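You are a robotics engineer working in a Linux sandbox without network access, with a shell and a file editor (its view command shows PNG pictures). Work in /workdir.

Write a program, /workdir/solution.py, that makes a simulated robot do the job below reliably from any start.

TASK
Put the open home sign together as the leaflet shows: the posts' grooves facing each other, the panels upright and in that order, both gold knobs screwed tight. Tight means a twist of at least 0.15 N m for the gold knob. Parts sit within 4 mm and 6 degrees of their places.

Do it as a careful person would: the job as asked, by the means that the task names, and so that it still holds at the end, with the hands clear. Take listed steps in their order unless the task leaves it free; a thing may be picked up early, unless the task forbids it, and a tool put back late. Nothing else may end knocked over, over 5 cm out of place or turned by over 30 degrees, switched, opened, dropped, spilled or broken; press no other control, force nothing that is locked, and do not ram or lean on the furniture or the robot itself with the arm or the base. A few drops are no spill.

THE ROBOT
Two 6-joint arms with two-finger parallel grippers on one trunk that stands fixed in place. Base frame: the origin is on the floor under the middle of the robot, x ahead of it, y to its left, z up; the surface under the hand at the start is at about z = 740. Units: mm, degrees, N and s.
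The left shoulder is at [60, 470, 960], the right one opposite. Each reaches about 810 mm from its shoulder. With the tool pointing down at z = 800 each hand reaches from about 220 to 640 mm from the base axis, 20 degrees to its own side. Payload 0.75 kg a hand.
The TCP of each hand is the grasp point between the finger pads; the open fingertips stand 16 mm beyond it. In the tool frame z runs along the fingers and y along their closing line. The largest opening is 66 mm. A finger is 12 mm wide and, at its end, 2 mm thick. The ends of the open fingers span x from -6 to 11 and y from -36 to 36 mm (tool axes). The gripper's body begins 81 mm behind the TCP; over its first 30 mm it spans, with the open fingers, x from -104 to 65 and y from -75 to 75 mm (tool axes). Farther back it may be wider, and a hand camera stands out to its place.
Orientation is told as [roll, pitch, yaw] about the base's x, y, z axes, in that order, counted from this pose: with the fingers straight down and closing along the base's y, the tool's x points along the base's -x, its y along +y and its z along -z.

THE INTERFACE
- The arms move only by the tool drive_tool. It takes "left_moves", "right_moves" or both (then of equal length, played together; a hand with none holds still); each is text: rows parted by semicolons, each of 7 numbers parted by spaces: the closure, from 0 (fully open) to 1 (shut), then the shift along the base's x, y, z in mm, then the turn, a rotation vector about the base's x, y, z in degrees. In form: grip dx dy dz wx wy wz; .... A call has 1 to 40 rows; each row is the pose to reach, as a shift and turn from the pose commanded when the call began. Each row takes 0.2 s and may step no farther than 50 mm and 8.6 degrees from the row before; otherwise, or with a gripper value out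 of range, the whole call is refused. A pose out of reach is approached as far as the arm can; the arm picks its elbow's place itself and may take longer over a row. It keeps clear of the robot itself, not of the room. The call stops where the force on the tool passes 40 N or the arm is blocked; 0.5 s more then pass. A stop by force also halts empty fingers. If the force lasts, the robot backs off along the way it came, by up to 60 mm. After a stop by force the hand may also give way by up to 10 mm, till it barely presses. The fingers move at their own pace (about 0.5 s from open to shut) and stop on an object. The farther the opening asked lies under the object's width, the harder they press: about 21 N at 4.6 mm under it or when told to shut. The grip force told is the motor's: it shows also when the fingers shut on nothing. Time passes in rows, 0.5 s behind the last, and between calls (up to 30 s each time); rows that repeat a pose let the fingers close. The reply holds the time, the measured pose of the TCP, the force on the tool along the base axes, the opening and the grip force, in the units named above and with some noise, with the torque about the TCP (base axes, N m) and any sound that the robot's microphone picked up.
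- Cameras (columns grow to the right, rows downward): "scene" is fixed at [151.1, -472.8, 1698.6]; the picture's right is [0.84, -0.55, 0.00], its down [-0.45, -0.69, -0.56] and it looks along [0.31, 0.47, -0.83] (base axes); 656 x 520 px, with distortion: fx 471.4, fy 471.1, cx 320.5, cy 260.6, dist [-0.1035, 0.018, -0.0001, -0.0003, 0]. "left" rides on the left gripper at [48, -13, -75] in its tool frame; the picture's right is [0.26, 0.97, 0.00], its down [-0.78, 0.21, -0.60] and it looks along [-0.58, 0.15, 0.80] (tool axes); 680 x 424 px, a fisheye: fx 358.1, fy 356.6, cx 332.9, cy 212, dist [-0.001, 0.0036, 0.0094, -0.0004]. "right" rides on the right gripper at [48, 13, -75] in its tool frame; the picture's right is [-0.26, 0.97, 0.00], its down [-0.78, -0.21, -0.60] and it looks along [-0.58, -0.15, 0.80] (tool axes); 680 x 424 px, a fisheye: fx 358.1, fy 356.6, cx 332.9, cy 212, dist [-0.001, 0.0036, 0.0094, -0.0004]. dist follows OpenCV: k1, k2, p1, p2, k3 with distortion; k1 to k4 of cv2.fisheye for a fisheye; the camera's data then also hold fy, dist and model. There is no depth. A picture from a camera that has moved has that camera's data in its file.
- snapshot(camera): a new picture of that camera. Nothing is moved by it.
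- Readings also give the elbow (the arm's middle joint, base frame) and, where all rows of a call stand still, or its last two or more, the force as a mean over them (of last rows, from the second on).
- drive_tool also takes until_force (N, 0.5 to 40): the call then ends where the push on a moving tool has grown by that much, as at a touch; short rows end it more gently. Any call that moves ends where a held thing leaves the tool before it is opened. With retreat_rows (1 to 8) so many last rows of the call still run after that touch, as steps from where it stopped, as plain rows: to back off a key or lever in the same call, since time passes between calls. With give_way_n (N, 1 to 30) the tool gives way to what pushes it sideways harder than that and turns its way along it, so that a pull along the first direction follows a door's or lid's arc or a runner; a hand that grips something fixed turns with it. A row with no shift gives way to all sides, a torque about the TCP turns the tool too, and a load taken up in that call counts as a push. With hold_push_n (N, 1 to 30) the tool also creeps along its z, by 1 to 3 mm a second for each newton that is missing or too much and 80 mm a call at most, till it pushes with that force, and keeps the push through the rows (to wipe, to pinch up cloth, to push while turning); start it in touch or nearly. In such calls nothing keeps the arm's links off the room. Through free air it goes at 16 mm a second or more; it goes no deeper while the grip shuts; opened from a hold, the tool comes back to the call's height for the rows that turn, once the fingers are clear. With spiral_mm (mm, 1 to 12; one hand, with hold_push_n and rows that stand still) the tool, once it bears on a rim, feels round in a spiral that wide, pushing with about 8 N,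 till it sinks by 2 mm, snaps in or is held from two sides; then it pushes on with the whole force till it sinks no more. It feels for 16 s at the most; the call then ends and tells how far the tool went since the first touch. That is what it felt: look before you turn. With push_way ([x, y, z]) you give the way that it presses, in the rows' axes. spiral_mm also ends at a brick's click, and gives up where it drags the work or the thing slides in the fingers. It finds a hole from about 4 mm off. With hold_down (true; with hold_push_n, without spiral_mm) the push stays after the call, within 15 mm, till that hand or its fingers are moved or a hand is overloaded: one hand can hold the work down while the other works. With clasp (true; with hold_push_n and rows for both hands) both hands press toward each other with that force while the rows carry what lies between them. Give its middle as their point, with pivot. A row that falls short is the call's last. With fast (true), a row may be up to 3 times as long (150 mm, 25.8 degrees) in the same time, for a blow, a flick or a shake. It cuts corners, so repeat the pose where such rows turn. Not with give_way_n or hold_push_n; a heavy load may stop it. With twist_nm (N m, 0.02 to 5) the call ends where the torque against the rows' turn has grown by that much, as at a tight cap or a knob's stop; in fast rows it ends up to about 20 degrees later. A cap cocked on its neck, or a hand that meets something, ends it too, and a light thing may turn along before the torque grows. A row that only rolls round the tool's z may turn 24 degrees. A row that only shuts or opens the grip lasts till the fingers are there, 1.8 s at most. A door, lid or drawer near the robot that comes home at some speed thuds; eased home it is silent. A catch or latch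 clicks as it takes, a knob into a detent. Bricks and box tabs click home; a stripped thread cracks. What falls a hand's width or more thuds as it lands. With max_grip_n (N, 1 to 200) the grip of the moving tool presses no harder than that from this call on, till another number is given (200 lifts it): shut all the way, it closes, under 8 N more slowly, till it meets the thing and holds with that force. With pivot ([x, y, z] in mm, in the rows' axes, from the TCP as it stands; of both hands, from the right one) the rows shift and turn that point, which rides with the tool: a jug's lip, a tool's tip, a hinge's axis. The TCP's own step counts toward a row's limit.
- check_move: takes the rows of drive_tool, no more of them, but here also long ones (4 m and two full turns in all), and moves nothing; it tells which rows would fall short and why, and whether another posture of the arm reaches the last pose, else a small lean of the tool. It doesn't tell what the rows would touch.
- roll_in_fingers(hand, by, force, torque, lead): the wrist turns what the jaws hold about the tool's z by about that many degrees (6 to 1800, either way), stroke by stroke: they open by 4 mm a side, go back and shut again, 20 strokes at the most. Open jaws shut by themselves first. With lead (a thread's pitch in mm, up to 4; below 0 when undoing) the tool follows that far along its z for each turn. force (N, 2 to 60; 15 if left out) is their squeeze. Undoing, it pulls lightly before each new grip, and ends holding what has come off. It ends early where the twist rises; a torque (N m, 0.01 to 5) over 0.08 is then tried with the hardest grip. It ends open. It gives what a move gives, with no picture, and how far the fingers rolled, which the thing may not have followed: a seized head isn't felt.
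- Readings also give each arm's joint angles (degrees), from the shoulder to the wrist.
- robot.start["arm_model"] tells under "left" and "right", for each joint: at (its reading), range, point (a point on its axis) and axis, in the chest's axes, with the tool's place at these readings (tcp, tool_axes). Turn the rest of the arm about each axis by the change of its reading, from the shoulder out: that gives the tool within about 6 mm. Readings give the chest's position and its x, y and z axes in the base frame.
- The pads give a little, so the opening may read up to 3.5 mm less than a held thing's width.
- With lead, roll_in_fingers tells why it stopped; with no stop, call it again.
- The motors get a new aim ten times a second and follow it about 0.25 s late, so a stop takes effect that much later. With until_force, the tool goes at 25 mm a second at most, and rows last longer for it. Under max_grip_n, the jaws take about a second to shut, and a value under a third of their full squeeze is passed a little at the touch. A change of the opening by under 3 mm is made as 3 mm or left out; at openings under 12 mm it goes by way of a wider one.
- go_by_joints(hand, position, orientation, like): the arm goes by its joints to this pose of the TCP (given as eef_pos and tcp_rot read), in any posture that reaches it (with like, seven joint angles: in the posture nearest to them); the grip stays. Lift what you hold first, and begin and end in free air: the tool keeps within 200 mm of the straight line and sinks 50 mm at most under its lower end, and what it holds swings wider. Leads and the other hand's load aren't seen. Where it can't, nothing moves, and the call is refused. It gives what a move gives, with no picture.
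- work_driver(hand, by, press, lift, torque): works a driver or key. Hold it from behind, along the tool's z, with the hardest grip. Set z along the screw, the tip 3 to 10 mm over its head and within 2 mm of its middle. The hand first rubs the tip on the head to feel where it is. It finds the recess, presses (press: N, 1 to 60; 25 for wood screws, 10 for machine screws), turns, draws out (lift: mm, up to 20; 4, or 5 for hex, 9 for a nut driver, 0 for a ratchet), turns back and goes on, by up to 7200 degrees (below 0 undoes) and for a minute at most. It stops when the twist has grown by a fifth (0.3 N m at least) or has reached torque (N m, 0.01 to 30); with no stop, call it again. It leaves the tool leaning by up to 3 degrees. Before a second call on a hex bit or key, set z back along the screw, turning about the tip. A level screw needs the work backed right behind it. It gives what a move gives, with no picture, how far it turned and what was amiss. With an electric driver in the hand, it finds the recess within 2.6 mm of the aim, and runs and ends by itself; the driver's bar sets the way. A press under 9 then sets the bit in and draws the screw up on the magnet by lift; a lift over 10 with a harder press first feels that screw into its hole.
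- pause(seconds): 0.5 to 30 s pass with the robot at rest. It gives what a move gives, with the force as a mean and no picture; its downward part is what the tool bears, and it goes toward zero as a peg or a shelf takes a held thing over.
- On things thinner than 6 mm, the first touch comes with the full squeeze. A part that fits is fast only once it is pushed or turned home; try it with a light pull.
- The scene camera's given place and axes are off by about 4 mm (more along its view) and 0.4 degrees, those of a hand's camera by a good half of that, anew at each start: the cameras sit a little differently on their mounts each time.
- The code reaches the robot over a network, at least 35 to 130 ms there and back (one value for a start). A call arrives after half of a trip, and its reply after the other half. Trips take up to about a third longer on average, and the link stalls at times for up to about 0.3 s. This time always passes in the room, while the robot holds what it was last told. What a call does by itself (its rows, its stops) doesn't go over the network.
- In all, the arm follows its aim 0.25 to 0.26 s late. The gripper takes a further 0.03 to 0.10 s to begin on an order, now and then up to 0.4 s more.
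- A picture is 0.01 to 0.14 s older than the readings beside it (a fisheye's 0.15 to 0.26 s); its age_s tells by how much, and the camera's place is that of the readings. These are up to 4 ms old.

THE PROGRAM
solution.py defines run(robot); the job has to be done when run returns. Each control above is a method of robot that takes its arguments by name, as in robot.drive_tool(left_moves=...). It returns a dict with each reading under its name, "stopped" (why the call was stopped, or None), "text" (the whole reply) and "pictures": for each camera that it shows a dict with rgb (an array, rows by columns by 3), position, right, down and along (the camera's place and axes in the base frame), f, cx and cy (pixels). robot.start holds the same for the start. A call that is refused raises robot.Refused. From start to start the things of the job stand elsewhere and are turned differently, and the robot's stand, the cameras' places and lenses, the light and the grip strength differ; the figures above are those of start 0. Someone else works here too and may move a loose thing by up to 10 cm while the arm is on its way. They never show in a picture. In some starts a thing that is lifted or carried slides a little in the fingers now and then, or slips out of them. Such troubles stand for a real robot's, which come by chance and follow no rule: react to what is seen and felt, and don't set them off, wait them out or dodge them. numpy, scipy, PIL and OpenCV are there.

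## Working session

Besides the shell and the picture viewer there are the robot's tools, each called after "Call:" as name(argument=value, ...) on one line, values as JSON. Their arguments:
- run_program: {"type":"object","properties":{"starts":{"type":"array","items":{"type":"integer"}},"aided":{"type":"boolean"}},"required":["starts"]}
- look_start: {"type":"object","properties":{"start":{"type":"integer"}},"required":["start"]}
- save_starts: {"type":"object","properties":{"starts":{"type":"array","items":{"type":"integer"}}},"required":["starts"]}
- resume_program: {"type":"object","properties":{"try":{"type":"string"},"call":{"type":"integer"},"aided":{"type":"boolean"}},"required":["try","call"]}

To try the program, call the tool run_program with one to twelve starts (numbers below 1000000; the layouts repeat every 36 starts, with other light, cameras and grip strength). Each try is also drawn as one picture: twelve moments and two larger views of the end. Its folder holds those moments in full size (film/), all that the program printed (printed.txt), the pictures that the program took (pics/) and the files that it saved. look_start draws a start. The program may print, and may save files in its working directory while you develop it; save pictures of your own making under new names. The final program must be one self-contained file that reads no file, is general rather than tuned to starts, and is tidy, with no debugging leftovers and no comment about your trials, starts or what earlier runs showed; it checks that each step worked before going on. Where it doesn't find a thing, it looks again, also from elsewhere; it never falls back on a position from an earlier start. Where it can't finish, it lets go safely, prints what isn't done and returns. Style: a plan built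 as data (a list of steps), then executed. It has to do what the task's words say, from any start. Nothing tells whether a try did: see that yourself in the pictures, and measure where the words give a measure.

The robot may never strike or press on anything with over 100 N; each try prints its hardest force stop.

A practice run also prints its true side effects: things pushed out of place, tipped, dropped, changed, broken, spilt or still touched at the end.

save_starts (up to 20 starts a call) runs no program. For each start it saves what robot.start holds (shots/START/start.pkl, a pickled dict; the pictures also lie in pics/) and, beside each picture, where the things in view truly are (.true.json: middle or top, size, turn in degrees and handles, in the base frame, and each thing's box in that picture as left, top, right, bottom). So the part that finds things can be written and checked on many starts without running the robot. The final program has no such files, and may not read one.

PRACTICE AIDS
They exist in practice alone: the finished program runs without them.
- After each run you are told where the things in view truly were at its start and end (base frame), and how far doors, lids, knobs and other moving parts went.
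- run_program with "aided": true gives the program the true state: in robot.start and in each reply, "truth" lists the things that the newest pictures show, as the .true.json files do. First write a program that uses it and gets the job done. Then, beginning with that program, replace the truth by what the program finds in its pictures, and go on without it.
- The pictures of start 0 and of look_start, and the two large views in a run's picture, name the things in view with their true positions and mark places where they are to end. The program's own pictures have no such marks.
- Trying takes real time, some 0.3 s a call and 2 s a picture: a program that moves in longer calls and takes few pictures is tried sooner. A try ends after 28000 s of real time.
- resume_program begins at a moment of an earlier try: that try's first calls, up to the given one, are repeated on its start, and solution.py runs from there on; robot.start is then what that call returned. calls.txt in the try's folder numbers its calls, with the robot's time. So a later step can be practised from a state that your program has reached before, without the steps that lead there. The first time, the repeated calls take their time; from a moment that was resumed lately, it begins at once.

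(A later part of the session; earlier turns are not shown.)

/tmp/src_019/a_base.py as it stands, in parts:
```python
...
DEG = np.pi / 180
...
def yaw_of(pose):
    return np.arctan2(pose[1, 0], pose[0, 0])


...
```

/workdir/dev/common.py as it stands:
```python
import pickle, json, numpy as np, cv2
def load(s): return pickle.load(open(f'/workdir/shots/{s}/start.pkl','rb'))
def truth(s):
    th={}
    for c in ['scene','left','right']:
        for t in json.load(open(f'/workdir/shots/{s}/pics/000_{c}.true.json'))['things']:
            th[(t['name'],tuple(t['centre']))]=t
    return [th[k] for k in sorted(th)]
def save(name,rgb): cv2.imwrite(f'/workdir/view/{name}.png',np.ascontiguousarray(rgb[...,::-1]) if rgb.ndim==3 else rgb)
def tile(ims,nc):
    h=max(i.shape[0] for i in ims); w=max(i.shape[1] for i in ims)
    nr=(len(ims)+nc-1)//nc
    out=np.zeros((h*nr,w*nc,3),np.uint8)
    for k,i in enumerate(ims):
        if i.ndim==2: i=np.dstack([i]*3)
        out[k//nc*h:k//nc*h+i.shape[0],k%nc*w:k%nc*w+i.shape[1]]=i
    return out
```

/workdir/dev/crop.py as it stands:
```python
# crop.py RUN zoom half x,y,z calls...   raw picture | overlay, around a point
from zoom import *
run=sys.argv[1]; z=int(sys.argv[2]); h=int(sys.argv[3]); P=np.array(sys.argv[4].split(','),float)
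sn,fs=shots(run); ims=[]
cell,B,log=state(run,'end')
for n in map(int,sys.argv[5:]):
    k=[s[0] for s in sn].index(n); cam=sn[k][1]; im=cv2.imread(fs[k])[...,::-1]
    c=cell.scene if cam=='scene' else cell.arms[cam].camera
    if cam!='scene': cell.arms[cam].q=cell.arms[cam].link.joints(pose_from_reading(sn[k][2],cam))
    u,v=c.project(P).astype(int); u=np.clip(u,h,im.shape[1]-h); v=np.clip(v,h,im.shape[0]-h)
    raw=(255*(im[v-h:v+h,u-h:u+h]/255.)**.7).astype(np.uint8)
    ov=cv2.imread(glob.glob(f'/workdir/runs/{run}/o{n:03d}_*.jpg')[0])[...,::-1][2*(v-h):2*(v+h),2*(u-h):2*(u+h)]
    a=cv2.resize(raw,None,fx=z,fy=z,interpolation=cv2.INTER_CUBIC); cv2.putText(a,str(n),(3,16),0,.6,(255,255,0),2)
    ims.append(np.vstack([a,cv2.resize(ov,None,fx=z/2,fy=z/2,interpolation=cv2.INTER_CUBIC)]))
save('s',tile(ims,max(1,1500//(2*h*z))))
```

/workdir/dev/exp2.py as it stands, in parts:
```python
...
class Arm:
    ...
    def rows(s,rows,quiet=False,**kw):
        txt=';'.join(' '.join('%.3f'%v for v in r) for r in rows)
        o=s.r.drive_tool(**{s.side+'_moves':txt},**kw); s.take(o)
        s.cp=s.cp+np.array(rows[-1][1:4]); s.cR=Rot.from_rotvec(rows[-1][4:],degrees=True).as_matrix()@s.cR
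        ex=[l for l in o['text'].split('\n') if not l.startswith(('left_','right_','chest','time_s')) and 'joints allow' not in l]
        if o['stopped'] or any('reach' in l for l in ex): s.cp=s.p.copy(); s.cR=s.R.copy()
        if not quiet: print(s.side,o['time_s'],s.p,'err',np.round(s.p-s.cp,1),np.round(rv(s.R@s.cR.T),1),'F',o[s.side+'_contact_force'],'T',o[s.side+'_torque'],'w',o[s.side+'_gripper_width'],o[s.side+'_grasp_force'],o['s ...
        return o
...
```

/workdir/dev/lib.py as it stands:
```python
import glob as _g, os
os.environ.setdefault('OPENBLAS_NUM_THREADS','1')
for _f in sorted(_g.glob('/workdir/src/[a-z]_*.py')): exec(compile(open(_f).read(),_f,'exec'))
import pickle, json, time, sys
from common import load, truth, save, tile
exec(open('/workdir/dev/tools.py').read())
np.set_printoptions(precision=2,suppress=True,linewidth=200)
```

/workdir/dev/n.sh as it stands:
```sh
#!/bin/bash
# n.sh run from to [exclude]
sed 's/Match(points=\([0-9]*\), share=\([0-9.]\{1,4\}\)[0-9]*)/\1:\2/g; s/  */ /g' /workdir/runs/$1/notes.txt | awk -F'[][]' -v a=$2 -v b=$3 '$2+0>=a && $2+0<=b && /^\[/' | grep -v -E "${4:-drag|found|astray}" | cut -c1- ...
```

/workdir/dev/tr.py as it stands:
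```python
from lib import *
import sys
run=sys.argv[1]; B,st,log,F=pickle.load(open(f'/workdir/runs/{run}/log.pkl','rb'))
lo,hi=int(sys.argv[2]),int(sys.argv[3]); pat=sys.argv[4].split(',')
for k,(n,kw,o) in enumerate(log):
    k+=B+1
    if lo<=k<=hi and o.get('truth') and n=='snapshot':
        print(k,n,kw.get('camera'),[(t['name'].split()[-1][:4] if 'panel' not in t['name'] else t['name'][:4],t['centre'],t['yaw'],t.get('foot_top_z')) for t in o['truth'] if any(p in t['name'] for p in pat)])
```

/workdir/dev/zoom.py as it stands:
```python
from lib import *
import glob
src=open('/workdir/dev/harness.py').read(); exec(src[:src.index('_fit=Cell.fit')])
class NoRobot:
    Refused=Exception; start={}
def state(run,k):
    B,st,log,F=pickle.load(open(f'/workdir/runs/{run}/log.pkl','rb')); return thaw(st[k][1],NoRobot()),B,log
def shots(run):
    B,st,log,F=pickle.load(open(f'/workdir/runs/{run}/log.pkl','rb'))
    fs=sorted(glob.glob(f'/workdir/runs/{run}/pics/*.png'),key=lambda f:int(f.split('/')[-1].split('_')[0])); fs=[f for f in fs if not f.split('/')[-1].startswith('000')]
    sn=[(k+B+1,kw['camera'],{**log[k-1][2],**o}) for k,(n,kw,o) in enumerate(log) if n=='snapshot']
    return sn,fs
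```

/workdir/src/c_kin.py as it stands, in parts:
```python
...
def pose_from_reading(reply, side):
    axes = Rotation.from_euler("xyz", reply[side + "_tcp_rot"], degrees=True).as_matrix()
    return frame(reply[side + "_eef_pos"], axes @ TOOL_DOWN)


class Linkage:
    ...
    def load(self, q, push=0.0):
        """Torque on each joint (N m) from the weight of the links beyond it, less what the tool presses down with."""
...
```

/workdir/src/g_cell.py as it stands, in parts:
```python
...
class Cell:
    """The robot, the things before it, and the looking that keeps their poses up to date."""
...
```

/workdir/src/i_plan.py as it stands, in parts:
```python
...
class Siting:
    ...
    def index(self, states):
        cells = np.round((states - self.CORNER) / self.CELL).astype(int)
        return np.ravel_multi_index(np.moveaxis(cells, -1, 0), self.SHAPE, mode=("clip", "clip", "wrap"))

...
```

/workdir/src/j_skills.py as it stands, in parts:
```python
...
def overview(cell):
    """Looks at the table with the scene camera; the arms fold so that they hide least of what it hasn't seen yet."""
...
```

```bash
cd /workdir/dev && cat > sh.py <<'E'
from lib import *
def show(run,lo,hi,side):
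    B,st,log,F=pickle.load(open(f'/workdir/runs/{run}/log.pkl','rb'))
    for k,(n,kw,o) in enumerate(log):
        k+=B+1
        if lo<=k<=hi and n=='drive_tool' and side+'_moves' in kw:
            P=pose_from_reading(o,side); rows=kw[side+'_moves'].split(';'); last=np.array(rows[-1].split(),float)
            print(k,len(rows),'T' if 'twist_nm' in kw else ' ','cmd %.0f %.1f %.1f %.1f'%tuple(last[:4]),'roll %.0f'%o[side+'_joint angles'][6],'tw %.2f'%(-P[:3,2]@o[side+'_torque']),'w',o[side+'_gripper_width'],'xyz %.1f %.1f %.1f'%tuple(P[:3,3]),'F %.0f %.0f %.0f'%tuple(o[side+'_contact_force']),'j',*np.round(o[side+'_joint angles'])[[1,3,5]],(o['stopped'] or '')[:60], 'REACH' if 'reach' in o['text'] else '')
show(sys.argv[1],int(sys.argv[2]),int(sys.argv[3]),sys.argv[4])
E
grep -h "move.*knob" ../runs/023_start14/notes.txt ../runs/023_start17/notes.txt | cut -c1-120; python sh.py 023_start14 724 745 left; python sh.py 023_start14 724 745 right; echo; python sh.py 023_start17 538 548 left;python sh.py 023_start17 538 548 right; echo;  python sh.py 023_start17 715 736 left;python sh.py 023_start17 715 736 right
```

```text
[105] move first knob 3.92 right arm False tilt 15.00 [ 2.8 -1.  19.8] [ 400. -360.  740.]
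[157] move second knob 2.00 left arm False tilt 0.00 [ 0.   0.  17.5] [310. 150. 740.]
[524] move first knob 0.00 right arm True tilt 0.00 [ 0.   0.  17.5] [ 337.4 -135.3  913. ]
[658] move second knob 0.00 left arm True tilt 0.00 [ 0.   0.  17.5] [369.4  62.4 912.9]
[105] move second knob 3.49 left arm False tilt 30.00 [ 0.8  0.3 20.9] [580. 360. 740.]
[130] move first knob 5.83 right arm False tilt 40.00 [-0.1 -0.7 20.8] [ 370. -390.  740.]
[473] move first knob 0.00 right arm True tilt 0.00 [ 0.   0.  17.5] [ 359.  -120.7  912.9]
[634] move second knob 0.01 left arm True tilt 0.00 [ 0.   0.  17.5] [388.2  59.7 912.8]
724 3   cmd 1 0.0 0.0 0.0 roll 160 tw -0.04 w 23.8 xyz 366.5 61.1 933.7 F 3 -4 0 j 33.0 67.0 80.0  
725 2   cmd 1 -1.6 2.4 -12.4 roll 160 tw 0.01 w 23.8 xyz 366.0 61.6 933.2 F -4 4 3 j 33.0 67.0 80.0  
726 38 T cmd 1 0.0 0.0 0.0 roll 12 tw 0.00 w 23.8 xyz 366.5 61.4 932.3 F 3 -3 7 j 33.0 67.0 80.0  
727 38 T cmd 1 0.0 0.0 0.0 roll -137 tw 0.11 w 23.8 xyz 366.7 61.5 932.3 F -7 8 2 j 33.0 67.0 80.0  
728 2   cmd 1 1.7 -1.4 10.3 roll -137 tw 0.04 w 23.8 xyz 366.7 61.5 932.5 F -1 2 0 j 33.0 67.0 80.0  
729 3   cmd 0 0.0 0.0 0.0 roll -137 tw -0.04 w 41.8 xyz 367.9 63.2 932.9 F -2 4 -4 j 33.0 67.0 80.0  
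730 10   cmd 0 0.0 0.0 0.0 roll 11 tw -0.01 w 40.8 xyz 368.8 64.1 931.9 F 8 -10 3 j 33.0 67.0 80.0  
731 7   cmd 0 0.0 0.0 0.0 roll 159 tw -0.03 w 42.0 xyz 346.7 48.2 932.6 F -5 -2 -2 j 33.0 67.0 80.0  
732 9   cmd 0 -0.2 -1.0 2.6 roll 160 tw -0.00 w 42.2 xyz 349.1 50.0 933.9 F -8 2 -2 j 32.0 67.0 80.0  
733 9   cmd 0 5.5 3.8 -0.0 roll 160 tw -0.05 w 42.0 xyz 352.4 50.8 935.5 F -5 -3 -2 j 32.0 66.0 80.0  
734 8   cmd 0 4.2 3.0 -0.2 roll 160 tw -0.05 w 42.0 xyz 353.1 51.6 935.6 F -10 4 -3 j 32.0 66.0 80.0  
735 8   cmd 0 3.8 2.6 -0.1 roll 160 tw -0.11 w 42.0 xyz 355.8 51.8 935.5 F -10 3 -4 j 32.0 66.0 80.0  
736 8   cmd 0 3.0 2.4 -0.2 roll 160 tw -0.08 w 42.0 xyz 358.7 54.4 936.1 F -10 1 -2 j 32.0 66.0 80.0  
737 7   cmd 0 2.0 1.8 -0.3 roll 160 tw -0.09 w 42.0 xyz 362.5 55.6 936.5 F 4 -16 5 j 32.0 66.0 80.0  
738 7   cmd 0 1.1 1.3 -0.4 roll 160 tw -0.16 w 42.0 xyz 361.2 57.3 936.4 F -14 6 -4 j 32.0 66.0 80.0  
739 7   cmd 0 1.5 0.8 -0.5 roll 160 tw -0.14 w 41.8 xyz 363.6 57.6 936.7 F -5 -4 1 j 32.0 66.0 80.0  
740 6   cmd 0 0.8 0.8 -0.5 roll 160 tw -0.12 w 42.0 xyz 364.6 57.9 937.0 F -15 9 -6 j 32.0 66.0 80.0  
741 6   cmd 0 0.5 0.7 -0.5 roll 160 tw -0.13 w 41.8 xyz 366.7 58.5 937.2 F -10 1 0 j 32.0 66.0 80.0  
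742 6   cmd 0 -0.0 0.5 -0.6 roll 160 tw -0.11 w 42.0 xyz 367.5 58.7 936.9 F -3 -6 4 j 32.0 66.0 80.0  
743 6   cmd 0 -0.3 0.5 -0.3 roll 160 tw -0.15 w 41.8 xyz 366.7 59.8 936.9 F -6 -4 1 j 32.0 66.0 80.0  
744 3   cmd 1 0.0 0.0 0.0 roll 160 tw -0.05 w 0.0 xyz 374.7 67.1 936.8 F -7 1 -0 j 32.0 66.0 80.0  
745 2   cmd 1 8.2 6.9 1.3 roll 161 tw -0.05 w 0.0 xyz 375.0 67.5 936.8 F -12 4 -3 j 32.0 66.0 80.0  

548 2   cmd 0 -0.8 -0.5 2.4 roll 72 tw 0.00 w 66.0 xyz 186.5 -54.8 1014.7 F -0 9 -6 j 30.0 60.0 81.0  
538 6   cmd 0 1.0 0.0 2.1 roll -160 tw -0.02 w 42.2 xyz 360.3 -120.1 929.3 F 2 4 -1 j 24.0 82.0 76.0  
539 3   cmd 1 0.0 0.0 0.0 roll -160 tw -0.02 w 23.8 xyz 360.3 -120.4 929.3 F 8 9 1 j 24.0 82.0 76.0  
540 2   cmd 1 -2.0 -1.9 -9.9 roll -160 tw 0.01 w 23.8 xyz 360.2 -120.5 929.3 F -2 -2 5 j 24.0 82.0 76.0  
541 38 T cmd 1 0.0 0.0 0.0 roll -12 tw 0.05 w 23.8 xyz 361.0 -121.0 928.7 F -0 0 6 j 24.0 82.0 76.0  
542 38 T cmd 1 0.0 0.0 0.0 roll 138 tw 0.05 w 23.8 xyz 360.3 -121.3 928.3 F 0 -1 5 j 24.0 82.0 76.0  
543 2   cmd 1 1.7 1.0 8.7 roll 138 tw -0.00 w 23.8 xyz 360.2 -121.3 928.3 F 4 4 0 j 24.0 82.0 76.0  
544 3   cmd 0 0.0 0.0 0.0 roll 138 tw 0.00 w 41.8 xyz 359.9 -121.9 927.0 F 1 2 -2 j 24.0 82.0 75.0  
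545 10   cmd 0 0.0 0.0 0.0 roll -9 tw -0.25 w 41.5 xyz 366.5 -123.1 929.0 F 8 7 2 j 24.0 82.0 75.0  
546 7   cmd 0 0.0 0.0 0.0 roll -160 tw 0.02 w 41.8 xyz 360.5 -120.6 928.8 F 4 4 0 j 24.0 82.0 75.0  
547 3   cmd 1 0.0 0.0 0.0 roll -160 tw -0.01 w 0.0 xyz 360.1 -121.1 928.8 F 2 3 -1 j 24.0 82.0 75.0  

715 3   cmd 1 0.0 0.0 0.0 roll 160 tw 0.02 w 23.6 xyz 388.9 61.1 928.4 F -3 4 0 j 37.0 60.0 83.0  
716 2   cmd 1 -2.2 1.6 -12.6 roll 160 tw 0.05 w 23.6 xyz 389.0 61.1 928.2 F -5 6 5 j 37.0 60.0 83.0  
717 38 T cmd 1 0.0 0.0 0.0 roll 11 tw 0.04 w 23.6 xyz 389.1 61.2 927.8 F -4 5 5 j 37.0 60.0 83.0  
718 38 T cmd 1 0.0 0.0 0.0 roll -138 tw 0.08 w 23.6 xyz 389.0 61.5 927.6 F 4 -4 8 j 37.0 60.0 83.0  
719 2   cmd 1 1.5 -1.4 11.4 roll -138 tw 0.04 w 23.6 xyz 388.3 61.6 927.6 F -8 8 -0 j 37.0 60.0 83.0  
720 3   cmd 0 0.0 0.0 0.0 roll -138 tw 0.05 w 41.7 xyz 388.6 61.2 927.7 F -1 2 -3 j 37.0 60.0 83.0  
721 10   cmd 0 0.0 0.0 0.0 roll 11 tw 0.01 w 41.8 xyz 390.3 64.5 927.2 F -4 7 -3 j 37.0 60.0 83.0  
722 7   cmd 0 0.0 0.0 0.0 roll 160 tw -0.05 w 41.0 xyz 370.2 48.7 927.7 F -3 -3 0 j 37.0 60.0 83.0  
723 9   cmd 0 -0.2 -0.6 1.6 roll 160 tw 0.04 w 41.0 xyz 374.0 49.6 929.6 F 1 -8 2 j 37.0 60.0 83.0  
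724 9   cmd 0 4.1 3.2 -0.1 roll 160 tw -0.01 w 41.0 xyz 373.1 50.5 928.7 F -10 3 -2 j 37.0 60.0 83.0  
725 9   cmd 0 4.3 2.9 0.3 roll 160 tw -0.09 w 40.8 xyz 375.6 51.8 929.0 F -13 7 -5 j 37.0 60.0 83.0  
726 8   cmd 0 3.6 2.5 0.0 roll 160 tw -0.05 w 41.0 xyz 379.1 51.7 929.7 F -7 -3 -1 j 37.0 60.0 83.0  
727 8   cmd 0 2.6 2.5 -0.1 roll 160 tw -0.11 w 40.8 xyz 379.3 52.3 929.6 F 3 -13 2 j 36.0 60.0 82.0  
728 8   cmd 0 2.6 2.3 -0.2 roll 160 tw -0.13 w 40.8 xyz 380.7 53.4 929.8 F 0 -12 2 j 37.0 60.0 83.0  
729 7   cmd 0 2.2 2.0 -0.2 roll 160 tw -0.16 w 40.6 xyz 380.7 54.3 929.9 F -6 -5 1 j 37.0 60.0 83.0  
730 7   cmd 0 2.2 1.8 -0.0 roll 160 tw -0.17 w 40.8 xyz 384.7 57.1 931.1 F -2 -7 3 j 37.0 60.0 83.0  
731 6   cmd 0 1.2 1.0 -0.2 roll 160 tw -0.15 w 40.8 xyz 386.7 56.9 930.7 F -4 -6 1 j 37.0 60.0 83.0  
732 6   cmd 0 0.5 1.1 -0.5 roll 161 tw -0.03 w 41.0 xyz 397.8 68.9 929.5 F -1 -5 0 j 37.0 60.0 83.0  
733 8   cmd 0 -2.4 -2.2 0.1 roll 160 tw -0.00 w 41.1 xyz 400.5 70.7 929.4 F 0 -4 2 j 37.0 60.0 83.0  
734 8   cmd 0 -3.2 -2.6 -0.0 roll 161 tw 0.02 w 41.1 xyz 399.6 70.9 929.4 F 4 -9 4 j 37.0 60.0 83.0  
735 3   cmd 1 0.0 0.0 0.0 roll 160 tw 0.02 w 0.0 xyz 404.1 75.0 929.5 F 2 -2 1 j 37.0 60.0 83.0  
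736 2   cmd 1 12.4 11.5 0.2 roll 160 tw 0.00 w 0.0 xyz 418.4 87.7 931.2 F -1 1 0 j 36.0 60.0 84.0  
```

```bash
cd /workdir && X="drag|astray|^\[[0-9]*\] (left|right|scene) |view |cpu"; for r in "13 40 75" "20 36 70" "22 0 160" "18 425 480"; do set -- $r; echo == $1; dev/n.sh 023_start$1 $2 $3 "$X" | cut -c1-130 | head -32; done; cd dev; python tr.py 023_start13 40 62 knob | cut -c1-150;  python tr.py 023_start20 36 56 knob | cut -c1-150; python tr.py 023_start22 0 150 knob | cut -c1-150 | awk 'NR%4==1'
```

```text
== 13
[52] gripped second knob 0.00 1.20
[54] TROUBLE the fingers didn't close on the second knob
[61] found second knob 0.87 True
[61] STEP 3 stand the first post in the foot
[61] move second post 4.66 left arm False tilt 10.00 [ -6.1 0. 128. ] [372.3 26.6 745.8]
== 20
[37] blob 0.2,3.6,0.1/-0 | foof 0.8,2.4,-0.1/0 | rair -0.3,4.3,0.1/1 | firk 0.2,2.7,0.5/0 | seck 0.7,2.1,0.5/0 | firp -0.1,2.9,0.7
[37] STEP 1 set the foot within reach
[37] plan inf 10.32 [('right', 1, 252), ('right', -1, 192)]
[37] move second knob 2.00 right arm False tilt 0.00 [ 0. 0. 17.5] [ 610. -420. 740.]
[46] gripped second knob 0.00 0.53
[48] TROUBLE the fingers didn't close on the second knob
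[56] found second knob 0.92 True
[56] plan inf 10.43 [('right', 1, 216), ('right', -1, 180)]
[56] move second knob 2.00 right arm False tilt 0.00 [ 0. 0. 17.5] [ 490. -420. 740.]
[68] gripped second knob 22.40 1.07
== 22
[0] STEP 0 find the parts
[4] found leaflet 0.91 False
[4] found block 0.76 False
[4] found foot 0.79 False
[4] found rail 0.85 False
[4] found first knob 0.88 False
[4] found second knob 0.66 False
[41] found second knob 0.41 True
[56] found stand 0.31 False
[56] FORGET second knob
[83] TROUBLE not to be found: [second knob]
[135] jolted first knob 19:0.36 17:0.82 [-1.3 3.6 0. 0. -0. -0. ]
[135] TROUBLE not to be found: [second knob]
== 18
[431] placed red panel 0.52 [-0. 0.1 0.2 0.1 -0.1 -0.3]
[431] STEP 9 lay the rail on the posts
[431] move rail 0.57 left arm True tilt 20.00 [ 7.1 0. 16.4] [366.5 -63.8 900.9]
[440] gripped rail 25.00 1.05
[444] TROUBLE the left arm stopped: stopped in row 7 (left hand): the held thing left the tool; the commanded pose is now the meas
[450] found rail 0.99 False
[450] move rail 0.57 left arm True tilt 20.00 [-7.1 0. 16.4] [366.6 -63.3 900.9]
[455] jolted block 50:0.68 48:1.0 [-0.2 -1.2 -0. 0. -0. -0.6]
[463] gripped rail 25.00 0.51
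[480] aimed [[0.2 0.4 0.8] [0.5 0.5 0.9]] [ 0. -0. 0.]
42 snapshot right [('knob', [342.0, 165.0, 754.0], -180.0, [740.0, 769.0]), ('knob', [575.0, -145.0, 754.0], -13.0, [740.0, 769.0])]
45 snapshot right [('knob', [342.0, 165.0, 754.0], -180.0, [740.0, 769.0]), ('knob', [575.0, -145.0, 754.0], -13.0, [740.0, 769.0])]
61 snapshot scene [('knob', [342.0, 165.0, 754.0], -180.0, [740.0, 769.0]), ('knob', [551.0, -205.0, 754.0], -10.0, [740.0, 769.0])]
37 snapshot right [('knob', [296.0, -158.0, 754.0], 78.0, [740.0, 769.0]), ('knob', [495.0, 162.0, 754.0], -111.0, [740.0, 769.0])]
40 snapshot right [('knob', [296.0, -158.0, 754.0], 78.0, [740.0, 769.0]), ('knob', [495.0, 162.0, 754.0], -111.0, [740.0, 769.0])]
56 snapshot scene [('knob', [348.0, -104.0, 754.0], 82.0, [740.0, 769.0]), ('knob', [495.0, 162.0, 754.0], -111.0, [740.0, 769.0])]
4 snapshot scene [('knob', [264.0, 135.0, 754.0], -104.0, [740.0, 769.0]), ('knob', [333.0, -351.0, 754.0], -26.0, [740.0, 769.0])]
17 snapshot left [('knob', [264.0, 135.0, 754.0], -104.0, [740.0, 769.0]), ('knob', [333.0, -351.0, 754.0], -26.0, [740.0, 769.0])]
32 snapshot right [('knob', [333.0, -351.0, 754.0], -26.0, [740.0, 769.0])]
44 snapshot right [('knob', [264.0, 135.0, 754.0], -104.0, [740.0, 769.0]), ('knob', [333.0, -351.0, 754.0], -26.0, [740.0, 769.0])]
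60 snapshot left [('knob', [333.0, -351.0, 754.0], -26.0, [740.0, 769.0])]
75 snapshot right [('knob', [264.0, 135.0, 754.0], -104.0, [740.0, 769.0]), ('knob', [333.0, -351.0, 754.0], -26.0, [740.0, 769.0])]
92 snapshot scene [('knob', [264.0, 135.0, 754.0], -104.0, [740.0, 769.0]), ('knob', [333.0, -351.0, 754.0], -26.0, [740.0, 769.0])]
108 snapshot right [('knob', [333.0, -351.0, 754.0], -26.0, [740.0, 769.0])]
123 snapshot left [('knob', [264.0, 135.0, 754.0], -104.0, [740.0, 769.0]), ('knob', [333.0, -351.0, 754.0], -26.0, [740.0, 769.0])]
141 snapshot scene [('knob', [264.0, 135.0, 754.0], -104.0, [740.0, 769.0]), ('knob', [333.0, -351.0, 754.0], -26.0, [740.0, 769.0])]
```

```bash
cd /workdir && cat src/h_find.py
```

```text
# ---------------------------------------------------------------- finding things

GRID = 4.0
GRID_ORIGIN = np.array([100.0, -760.0])
GRID_POINTS = GRID_ORIGIN + np.moveaxis(np.mgrid[:230, :380], 0, -1) * GRID


class Plan:
    """A picture as seen from above, level by level, without what known bodies cover."""

    def __init__(self, picture, bodies):
        self.picture, self.levels, camera = picture, {}, picture.camera
        self.free = np.ones(picture.rgb.shape[:2], np.float32)
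        eye = inverse(camera.pose)
        for _, pose, solids in bodies:
            for solid in solids:
                points = carry(pose, solid.points)
                points = ((points[:, None] + points[None]) / 2).reshape(-1, 3) if len(points) < 20 else points
                points = points[carry(eye, points)[:, 2] > 8]
                if solid.paint != TABLE and len(points) > 2:
                    spots = np.clip(camera.project(points), -2000, 2000).astype(np.int32)
                    cv2.fillConvexPoly(self.free, cv2.convexHull(spots), 0.0)

    def layer(self, paint, height):
        """For each cell at this height: the chance of the paint less one half, 0 where nothing is seen."""
        if height not in self.levels:
            points = np.dstack([GRID_POINTS, np.full(GRID_POINTS.shape[:2], TABLE_Z + height)])
            spots = self.picture.camera.project(points)
            ahead = carry(inverse(self.picture.camera.pose), points)[..., 2] > 30
            self.levels[height] = spots, sample(self.free, spots) * ahead
        spots, free = self.levels[height]
        return (sample(self.picture.chance(paint), spots) - 0.5) * free


def patch(length, width, step=8.0):
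    xs, ys = (np.linspace(-side / 2, side / 2, int(side / step) + 1) * (side > step) for side in (length, width))
    return np.array(list(itertools.product(xs, ys)))


def border(length, width, step=8.0):
    points = patch(length, width, step)
    return points[(np.abs(points) > np.array([length, width]) / 2 - 0.1).any(1)]


def pattern(cell, thing):
    """Marks (paint, heights, points, weight) that tell the thing from above; a mark fits at any of its heights."""
    if thing.kind == "leaflet":
        half, slope = LEAFLET_WIDTH / 2, LEAFLET_LEAN / LEAFLET_HEIGHT
        marks = [(TABLE, [0], patch(LEAFLET_WIDTH, 0) - (0, 10), 1.5)]
        for z in (8, 45, 90, 170):
            marks.append((WHITE, [z], patch(LEAFLET_WIDTH - 20, 0) + (0, z * slope), 0.4))
            marks.append((WHITE, [z], np.array([(x, z * slope) for x in (8 - half, half - 8)]), 0.15))
            marks.append((WHITE, [z], np.array([(x, z * slope) for x in (-12 - half, half + 12)]), -0.15))
        return marks
    length, width, height = np.ptp(thing.solids[0].points, axis=0)
    paint, top = thing.solids[0].paint, round(height)
    face = patch(length - 10, width - 10, min(8, width / 5))
    marks = [(paint, [top], face, 0.6), (GLARING.get(paint, paint), [top], face, 0.4),
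             (TABLE, [0, top], border(length + 16, width + 16), 1.0)]
    if thing.kind == "foot":
        marks.append((GOLD, [top], np.vstack([border(27, 27, 6) + (x, 0) for x in (-SOCKET_X, SOCKET_X)]), 0.5))
    for part in cell.family(thing)[1:]:
        length, _, height = np.ptp(part.hull.points, axis=0)
        points = carry(part.value, np.c_[patch(length - 14, 0), patch(length - 14, 0)[:, 0] * 0])[:, :2]
        shares = (0.5, 0.8) if part.kind == "post" else (0.75,)
        marks += [(part.solids[0].paint, [round(part.value[2, 3] + height * share)], points, 0.25) for share in shares]
    return marks


def candidates(plan, marks, turns, allowed):
    """The poses on the table that suit the marks best, with their scores between -1 and 1."""
    layers = [np.max([plan.layer(paint, height) for height in heights], 0).astype(np.float32)
              for paint, heights, _, _ in marks]
    best, best_yaw = np.full(allowed.shape, -1.0), np.zeros(allowed.shape)
    for yaw in turns:
        score = 0
        for layer, (_, _, points, weight) in zip(layers, marks):
            cells = np.round(points @ about_z(yaw)[:2, :2].T / GRID).astype(int)
            reach = np.abs(cells).max()
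            kernel = np.zeros((2 * reach + 1, 2 * reach + 1), np.float32)
            np.add.at(kernel, tuple((cells + reach).T), weight / len(cells))
            score = score + cv2.filter2D(layer, -1, kernel, borderType=cv2.BORDER_CONSTANT)
        score = np.where(allowed, 2 * score / sum(abs(mark[3]) for mark in marks), -1)
        best_yaw[score > best], best = yaw, np.maximum(best, score)
    peaks = np.argwhere((best == ndimage.maximum_filter(best, 9)) & (best > 0))
    found = [(best[i, j], flat(*GRID_POINTS[i, j], TABLE_Z, best_yaw[i, j])) for i, j in peaks]
    return sorted(found, key=lambda candidate: -candidate[0])[:3]


def find_table(cell, picture):
    """Takes the table's top as the convex hull of what the scene camera shows of it."""
    top = ndimage.binary_opening(Plan(picture, []).layer(TABLE, 0) > 0, iterations=3)
    labels, count = ndimage.label(top)
    areas = ndimage.sum(top, labels, np.arange(1, count + 1))
    if count and areas.max() > 3000:
        points = GRID_POINTS[np.isin(labels, 1 + np.flatnonzero(areas > 600))]
        if cell.table is not None:
            points = np.vstack([points, cell.table.points[:, :2]])
        corners = cv2.approxPolyDP(cv2.convexHull(points.astype(np.float32)), 4.0, True)[:, 0]
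        cell.table = Solid([(x, y, z) for x, y in corners for z in (TABLE_Z - 400, TABLE_Z - 0.1)], TABLE, False)


def on_table(cell, points):
    """How far inside the table's edge these places lie."""
    return -cell.table.distance(np.concatenate([points[..., :2], points[..., :1] * 0 + TABLE_Z - 200], -1))


def stock(cell, holder):
    """Puts into the belief what the block or the stand holds at the start."""
    if holder.kind == "block":
        load = [(name, frame((0, y, BLOCK_FLOOR))) for name, y in
                (("first post", -BLOCK_HOLE_Y), ("second post", BLOCK_HOLE_Y))]
    else:
        load = [(name, frame((0, y, SLOT_FLOOR))) for name, (_, _, y) in PANELS.items() if holder.kind == "stand"]
    for name, pose in load:
        cell[name].put(holder, pose, spread((1.5 if holder.kind == "stand" else 0.4, 0.4, 0.3), 0.5))
        cell[name].known = True


def find(cell, picture, thing):
    """Looks for a thing that stands on the table: all over it, or near where it was if it was known."""
    if cell.table is None or thing.kind in ("post", *PANELS):
        return False
    belief, known, family = cell.belief, thing.known, cell.family(thing)
    allowed = (on_table(cell, GRID_POINTS) > -60) & (floor_space(cell, family) > (8 if thing.kind == "knob" else -1))
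    turns = np.arange(0, 2 * np.pi if thing.kind in ("stand", "leaflet") else np.pi, 4 * DEG) - np.pi
    if known:
        allowed &= np.linalg.norm(GRID_POINTS - thing.place[:2], axis=2) < 150
        turns = yaw_of(thing.pose) + np.arange(-88, 89, 4) * DEG
    else:
        stock(cell, thing)
        family = cell.family(thing)
    plan = Plan(picture, [body for body in cell.bodies() if body[0] not in family])
    start, cov = belief.values(), belief.cov.copy()
    for score, pose in candidates(plan, pattern(cell, thing), [0.0] if thing.kind == "knob" else turns, allowed):
        if score > (0.45 if thing.kind in ("rail", "knob") and not known else 0.3):
            thing.known = True
            thing.put(None, pose, spread((6, 6, 0.1), (0.05, 0.05, 0 if thing.kind == "knob" else 3)))
            if thing.kind == "leaflet" or thing in cell.fit(picture, family)[0]:
                note("found", thing, score, known)
                return True
            belief.restore(start)
            belief.cov = cov.copy()
    for member in family:
        member.known = known
    return False
```

```bash
cd /workdir && dev/n.sh 023_start22 0 175 "drag|view |cpu" | cut -c1-200; ls runs/023_start22/o0[0-9][0-9]_*.jpg runs/023_start22/o1[0-5]*.jpg | xargs -n1 basename | tr '\n' ' '; cd dev; python - <<'E'
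from lib import *
import glob
ims=[cv2.imread(glob.glob(f'/workdir/runs/023_start22/o{n:03d}_*.jpg')[0])[...,::-1] for n in (4,56)]
print([i.shape for i in ims])
ims=[cv2.resize(i,(1000,int(i.shape[0]*1000/i.shape[1])),interpolation=cv2.INTER_AREA) for i in ims]
save('s',np.vstack(ims))
E
```

```text
[0] STEP 0 find the parts
[4] found leaflet 0.91 False
[4] found block 0.76 False
[4] found foot 0.79 False
[4] found rail 0.85 False
[4] found first knob 0.88 False
[4] found second knob 0.66 False
[41] astray right [second knob] seen 2
[41] found second knob 0.41 True
[56] astray right [second knob] seen 6
[56] found stand 0.31 False
[56] FORGET second knob
[56] astray right [second knob] seen 0
[56] astray right [second knob] seen 0
[56] astray right [second knob] seen 0
[83] astray right [second knob] seen 0
[83] TROUBLE not to be found: [second knob]
[135] jolted first knob 19:0.36 17:0.82 [-1.3 3.6 0. 0. -0. -0. ]
[135] TROUBLE not to be found: [second knob]
[170] found second knob 0.97 False
o004_scene.jpg o007_scene.jpg o010_scene.jpg o014_left.jpg o017_left.jpg o020_left.jpg o024_left.jpg o027_left.jpg o032_right.jpg o035_right.jpg o038_right.jpg o041_right.jpg o044_right.jpg o047_right.jpg o052_left.jpg o056_right.jpg o060_left.jpg o064_right.jpg o067_right.jpg o071_left.jpg o075_right.jpg o079_left.jpg o083_right.jpg o089_scene.jpg o092_scene.jpg o095_scene.jpg o100_right.jpg o104_left.jpg o108_right.jpg o112_left.jpg o116_right.jpg o119_right.jpg o123_left.jpg o127_right.jpg o131_left.jpg o135_right.jpg o141_scene.jpg o144_scene.jpg o147_scene.jpg o151_right.jpg o155_left.jpg o159_right.jpg [(1040, 1312, 3), (848, 1360, 3)]
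```

View /workdir/view/s.png

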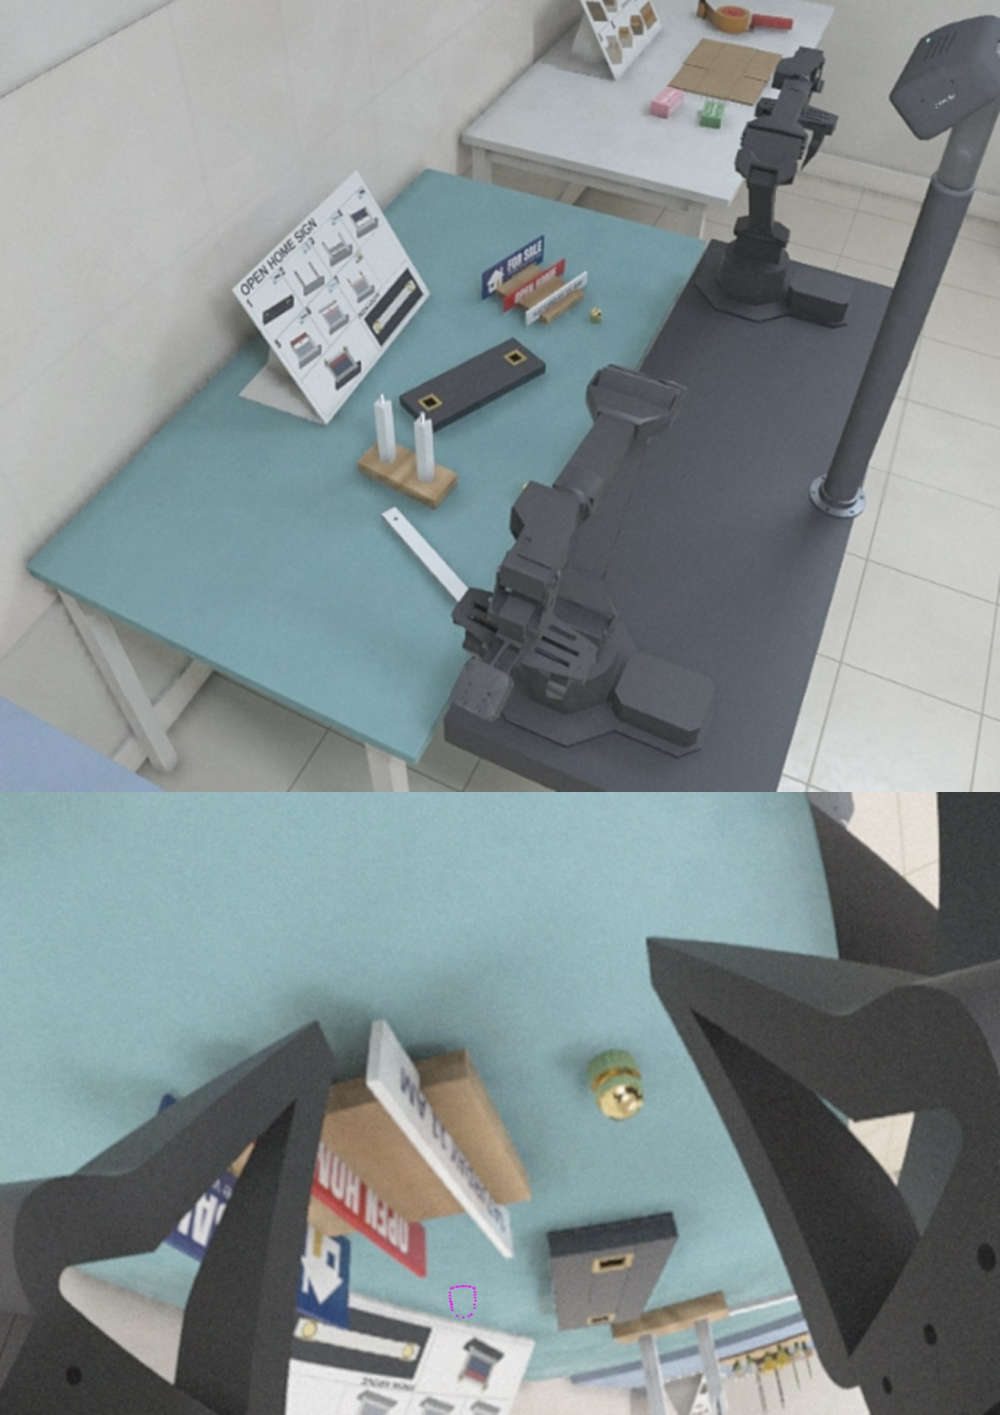

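```bash
cd /workdir && sed -n 1,140p src/e_vision.py
```

```text
# ---------------------------------------------------------------- pictures

# Mean and deviation of log(green / red), log(blue / green) and log(green), counted from the table's.
PAINTS = {
    TABLE: [((0.0, 0.0, -0.05), (0.05, 0.04, 0.3)), ((-0.06, 0.0, -0.55), (0.05, 0.04, 0.3))],
    WHITE: [((-0.245, -0.005, 0.15), (0.045, 0.045, 0.27))],
    DARK: [((-0.235, 0.02, -1.1), (0.055, 0.055, 0.33))],
    WOOD: [((-0.42, -0.29, -0.25), (0.06, 0.07, 0.33))],
    GOLD: [((-0.42, -0.48, -0.15), (0.07, 0.14, 0.35))],
    RED: [((-1.0, -0.02, -0.9), (0.25, 0.08, 0.35))],
    BLUE: [((-0.12, 0.32, -1.0), (0.13, 0.1, 0.35))],
    BRASS: [((-0.17, -0.3, -0.4), (0.1, 0.11, 0.4))],
}
ALIKE = {WOOD: (WOOD, GOLD), GOLD: (GOLD, WOOD, BRASS), BRASS: (BRASS, GOLD, WOOD), STEEL: (DARK,), ROBOT: (DARK,),
         PAPER: (WHITE,), DARK_TOP: (DARK, WHITE), WOOD_TOP: (WOOD, GOLD, BRASS, WHITE)}
# A top face may glare, which makes it look white.
GLARING = {DARK: DARK_TOP, WOOD: WOOD_TOP}
CONTRAST = np.array([[0.33, 0.34, 0.33], [-1.5, 1.5, 0.0], [0.0, -1.2, 1.2]], np.float32)


def sample(image, spots):
    """Bilinear values at an array of (column, row) spots, 0 outside the picture."""
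    points = spots.reshape(-1, 2).astype(np.float32)
    count = len(points)
    points = np.pad(points, ((0, -count % 512 or 512 * (count == 0)), (0, 0))).reshape(-1, 512, 2)
    values = cv2.remap(image, points, None, cv2.INTER_LINEAR)
    return values.reshape((-1,) + image.shape[2:])[:count].reshape(spots.shape[:-1] + image.shape[2:])


class Camera(Node):
    def __init__(self, belief, name, data, parent, mount, doubt):
        super().__init__(belief, parent, mount, doubt)
        self.name, self.lens, self.size = name, data, np.array(data["rgb"].shape[1::-1])
        self.table_tone = np.array([0.24, 0.0, 5.0], np.float32)

    def project(self, points):
        x, y, z = np.moveaxis(carry(inverse(self.pose), points), -1, 0)
        lens, k = self.lens, self.lens["dist"]
        if lens["model"] == "fisheye":
            radius = np.hypot(x, y) + 1e-9
            angle = np.arctan2(radius, z)
            a = np.minimum(angle, 1.3) ** 2
            scale = angle * (1 + a * (k[0] + a * (k[1] + a * (k[2] + a * k[3])))) / radius
            x, y = x * scale, y * scale
        else:
            x, y = x / np.maximum(z, 1), y / np.maximum(z, 1)
            a = np.minimum(x * x + y * y, 1.5)
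            scale = 1 + a * (k[0] + a * (k[1] + a * k[4]))
            x, y = (x * scale + 2 * k[2] * x * y + k[3] * (a + 2 * x * x),
                    y * scale + 2 * k[3] * x * y + k[2] * (a + 2 * y * y))
        return np.stack([lens["f"] * x + lens["cx"], lens["fy"] * y + lens["cy"]], -1)

    def inside(self, spots, border):
        return ((spots > border) & (spots < self.size - 1 - border)).all(-1)

    def spots(self, points):
        """Spots of the points, and how these move with the points."""
        spots = self.project(points)
        return spots, np.stack([(self.project(points + 0.01 * axis) - spots) / 0.01 for axis in np.eye(3)], -1)


class Picture:
    """A picture, and for each paint how likely each pixel is to show it."""

    def __init__(self, camera, rgb):
        self.camera, self.rgb = camera, rgb
        rgb = np.asarray(rgb, np.float32)
        logs = np.log(cv2.GaussianBlur(rgb, (0, 0), 0.7) + 8)
        tone = np.dstack([logs[..., 1] - logs[..., 0], logs[..., 2] - logs[..., 1], logs[..., 1]])
        teal = (tone[..., 0] > 0.13) & (tone[..., 0] < 0.6) & (np.abs(tone[..., 1]) < 0.16) & (tone[..., 2] > 4.1)
        if teal.mean() > 0.02:
            camera.table_tone = np.median(tone[teal], 0)
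        tone -= camera.table_tone
        odds = np.zeros((len(PAINTS),) + rgb.shape[:2], np.float32)
        for paint, modes in PAINTS.items():
            for mean, deviation in modes:
                distance = np.square((tone - np.float32(mean)) / np.float32(deviation)).sum(2)
                odds[paint] += (1 + distance / 8) ** -5.5 / np.float32(np.prod(deviation) * len(modes))
        self.odds = odds / (odds.sum(0) + 0.3)
        self.contrast = cv2.GaussianBlur(rgb, (0, 0), 0.6) @ CONTRAST.T * np.exp(5 - camera.table_tone[2])
        self.maps = {}

    def chance(self, paint, blur=0):
        if (paint, blur) not in self.maps:
            plain = self.odds[list(ALIKE.get(paint, (paint,)))].sum(0)
            self.maps[paint, blur] = cv2.GaussianBlur(plain, (0, 0), blur) if blur else plain
        return self.maps[paint, blur]


def camera_pose(data):
    axes = np.column_stack([data["right"], data["down"], data["along"]])
    return frame(data["position"], turn(turn_vector(axes)))


def cast(origin, rays, bodies):
    """Distance, paint, normal and owner of the first of the (owner, pose, solids) that each ray meets."""
    depth, normal = np.full(len(rays), np.inf), np.zeros((len(rays), 3))
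    paint, owner = np.full(len(rays), ROOM), np.full(len(rays), None)
    for body, pose, solids in bodies:
        own_origin, own_rays = carry(inverse(pose), origin), rays @ pose[:3, :3]
        for solid in solids:
            reach, facing = solid.hits(own_origin, own_rays)
            nearer = reach < depth
            depth[nearer], paint[nearer], owner[nearer] = reach[nearer], solid.paint, body
            normal[nearer] = facing[nearer] @ pose[:3, :3].T
    return depth, paint, normal, owner


class Outline:
    """Points along the edges of some things that a camera should see, with the paints beside them."""

    SPACING = 4.0

    def __init__(self, camera, things, bodies):
        self.camera, self.things = camera, things
        eye, focal = camera.place, camera.lens["f"]
        found = [self.edge_points(k, n, solid, thing.pose, eye, focal)
                 for k, thing in enumerate(things) for n, solid in enumerate(thing.solids) if len(solid.edges)]
        self.owner, self.own, self.local, self.along, self.outward, self.group = (np.concatenate(a) for a in zip(*found))
        points, along = self.points(), self.directions(self.along)
        rays, distance = unit(points - eye), np.linalg.norm(points - eye, axis=1)
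        aside = unit(np.cross(rays, along))
        aside *= np.where((aside * self.directions(self.outward)).sum(1) < 0, -1, 1)[:, None]
        offsets = np.array([-0.05, -1.6, 1.6, 5.0, -5.0]) / focal
        fans = unit(rays + offsets[:, None, None] * aside)
        depth, paint, normal, _ = (a.reshape((len(offsets), -1) + a.shape[1:])
                                   for a in cast(eye, fans.reshape(-1, 3), bodies))
        crease = (paint[1] == paint[2]) & (paint[1] != BRASS) & ((normal[1] * normal[2]).sum(1) < 0.8)
        keep = camera.inside(camera.project(points), 5) & (np.abs(depth[0] - distance) < 1.2)
        keep &= (paint[1] == self.own) & (paint[0] == self.own) & (crease | (paint[1] != paint[2]))
        keep &= ~((paint == ROBOT) & (depth < distance + 25)).any(0)
        keep &= ~(crease & np.isin(paint[3:], (STEEL, TABLE)).any(0) & (self.own == WHITE))
        keep &= (paint[2] != STEEL) & ~((paint[2] == ROBOT) & (self.own == DARK))
        keep &= ~((self.own == DARK) & (self.local[:, 2] < 0.5))
        keep &= ~((self.own == WHITE) & np.isin(paint[2:4], (PAPER, ROOM)).any(0))
        for plain, glaring in GLARING.items():
            self.own[(self.own == plain) & (normal[1, :, 2] > 0.9) & (paint[2] == TABLE)] = glaring
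        self.crease, self.aside = crease, aside
        for name in ("owner", "own", "local", "along", "group", "crease", "aside"):
            setattr(self, name, getattr(self, name)[keep])
```

```bash
cd /workdir/dev && ls; cat > replay.py <<'E'
# replay a run's logged replies against the current code, as long as the calls agree
from zoom import *
class Diverged(Exception): pass
class Replay:
    Refused=ZeroDivisionError
    def __init__(s,run):
        s.B,s.st,s.log,_=pickle.load(open(f'/workdir/runs/{run}/log.pkl','rb')); s.k=0
        s.sn,s.fs=shots(run); s.start=pickle.loads(s.st[min(k for k in s.st if k!='end')][1])['start']
        for c,p in s.start['pictures'].items(): p['rgb']=np.zeros(p['rgb'],np.uint8)
    def __getattr__(s,n):
        def f(**kw):
            m,kw0,o=s.log[s.k]; s.k+=1
            if m!=n or kw0.get('camera')!=kw.get('camera'): raise Diverged((s.k,m,n))
            if n=='snapshot':
                o={**o,'pictures':{c:{**p,'rgb':cv2.imread(s.fs[[x[0] for x in s.sn].index(s.k+s.B)])[...,::-1].copy()} for c,p in o['pictures'].items()}}
            return o
        return f
E
cat > t20.py <<'E'
from replay import *
import lib
r=Replay('023_start22'); cell=Cell(r)
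lib.note=lambda *a:print('[%d]'%r.k,*a)
c0=lib.candidates
def cand(plan,marks,turns,allowed):
    o=c0(plan,marks,turns,allowed); print('   cand',len(marks),[(round(float(s),2),p[:2,3],round(yaw_of(p)/DEG)) for s,p in o]); return o
lib.candidates=cand
f0=lib.Cell.fit
def fit(self,p,th):
    o=f0(self,p,th)
    if len(th)<5: print('   fit',th,o)
    return o
lib.Cell.fit=fit
overview(cell)
print([ (t['name'],t['centre'],t['yaw']) for t in r.log[3][2]['truth']])
E
python t20.py
```

```text
build.py
calls.py
col.py
common.py
crop.py
e10.py
ed.py
exp2.py
explib.py
fit7.pkl
fits.pkl
geo.py
hand.py
harness.py
kin.py
lib.py
lifts.py
n.sh
sh.py
show.py
survey.py
survey2.py
t1.py
t10.py
t11.py
t12.py
t13.py
t14.py
t15.py
t16.py
t17.py
t18.py
t19.py
t2.py
t20.py
t21.py
t22.py
t23.py
t24.py
t3.py
t4.py
t5.py
t6.py
t7.py
t8.py
t9.py
tools.py
top.py
tr.py
tw.py
zoom.py
   fit [] ([], [])
   cand 13 [(0.91, array([676., -72.]), -88), (0.71, array([680., -32.]), -88), (0.68, array([ 796., -384.]), -44)]
[4] found leaflet 0.9116290211677551 False
   cand 6 [(0.21, array([ 500., -368.]), -104), (0.2, array([744.,  88.]), -80), (0.18, array([476., 180.]), 100)]
   cand 7 [(0.76, array([476., 184.]), -96), (0.51, array([428., 192.]), -140), (0.51, array([ 512., -752.]), -88)]
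   fit [block, first post, second post] ([block, first post, second post], [])
[4] found block 0.7576432228088379 False
   cand 4 [(0.79, array([472., -64.]), -116), (0.25, array([472., 108.]), -64), (0.25, array([512., 120.]), -88)]
   fit [foot] ([foot], [])
[4] found foot 0.7902761697769165 False
   cand 3 [(0.85, array([360., 324.]), -28), (0.45, array([ 948., -644.]), -88), (0.43, array([944., 444.]), -88)]
   fit [rail] ([rail], [])
[4] found rail 0.8526487350463867 False
   cand 3 [(0.88, array([ 348., -364.]), 0), (0.65, array([ 428., -304.]), 0), (0.43, array([ 488., -744.]), 0)]
   fit [first knob] ([first knob], [])
[4] found first knob 0.8776962757110596 False
   cand 3 [(0.66, array([ 432., -304.]), 0), (0.46, array([ 492., -744.]), 0), (0.43, array([ 404., -400.]), 0)]
   fit [second knob] ([second knob], [])
[4] found second knob 0.65852290391922 False
   cand 6 [(0.21, array([ 496., -372.]), -104), (0.19, array([744.,  92.]), -80), (0.15, array([476., 180.]), -84)]
   cand 6 [(0.21, array([ 496., -372.]), -104), (0.2, array([ 452., -112.]), -24), (0.19, array([744.,  92.]), -80)]
[('black sign foot', [465.0, -62.0, 752.0], 64.0), ('white grooved post', [426.0, 194.0, 833.0], -97.0), ('white grooved post', [506.0, 185.0, 833.0], -97.0), ('white times panel', [422.0, -357.0, 764.0], -107.0), ('blue sale panel', [536.0, -392.0, 782.0], -107.0), ('red open home panel', [479.0, -374.0, 766.0], -107.0), ('white top rail', [347.0, 329.0, 746.0], 153.0), ('gold knob', [264.0, 135.0, 754.0], -104.0), ('gold knob', [333.0, -351.0, 754.0], -26.0)]
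```

```bash
cd /workdir/dev && python crop.py 023_start22 3 60 264,135,754 89 92 95 75 123 141 144 170 >/dev/null; python - <<'E'
import cv2
im=cv2.imread('/workdir/view/s.png')
import numpy as np
rows=[im[r*720:r*720+360] for r in range(im.shape[0]//720)]
cv2.imwrite('/workdir/view/s.png',np.vstack(rows))
E
```

```text
(no output)
```

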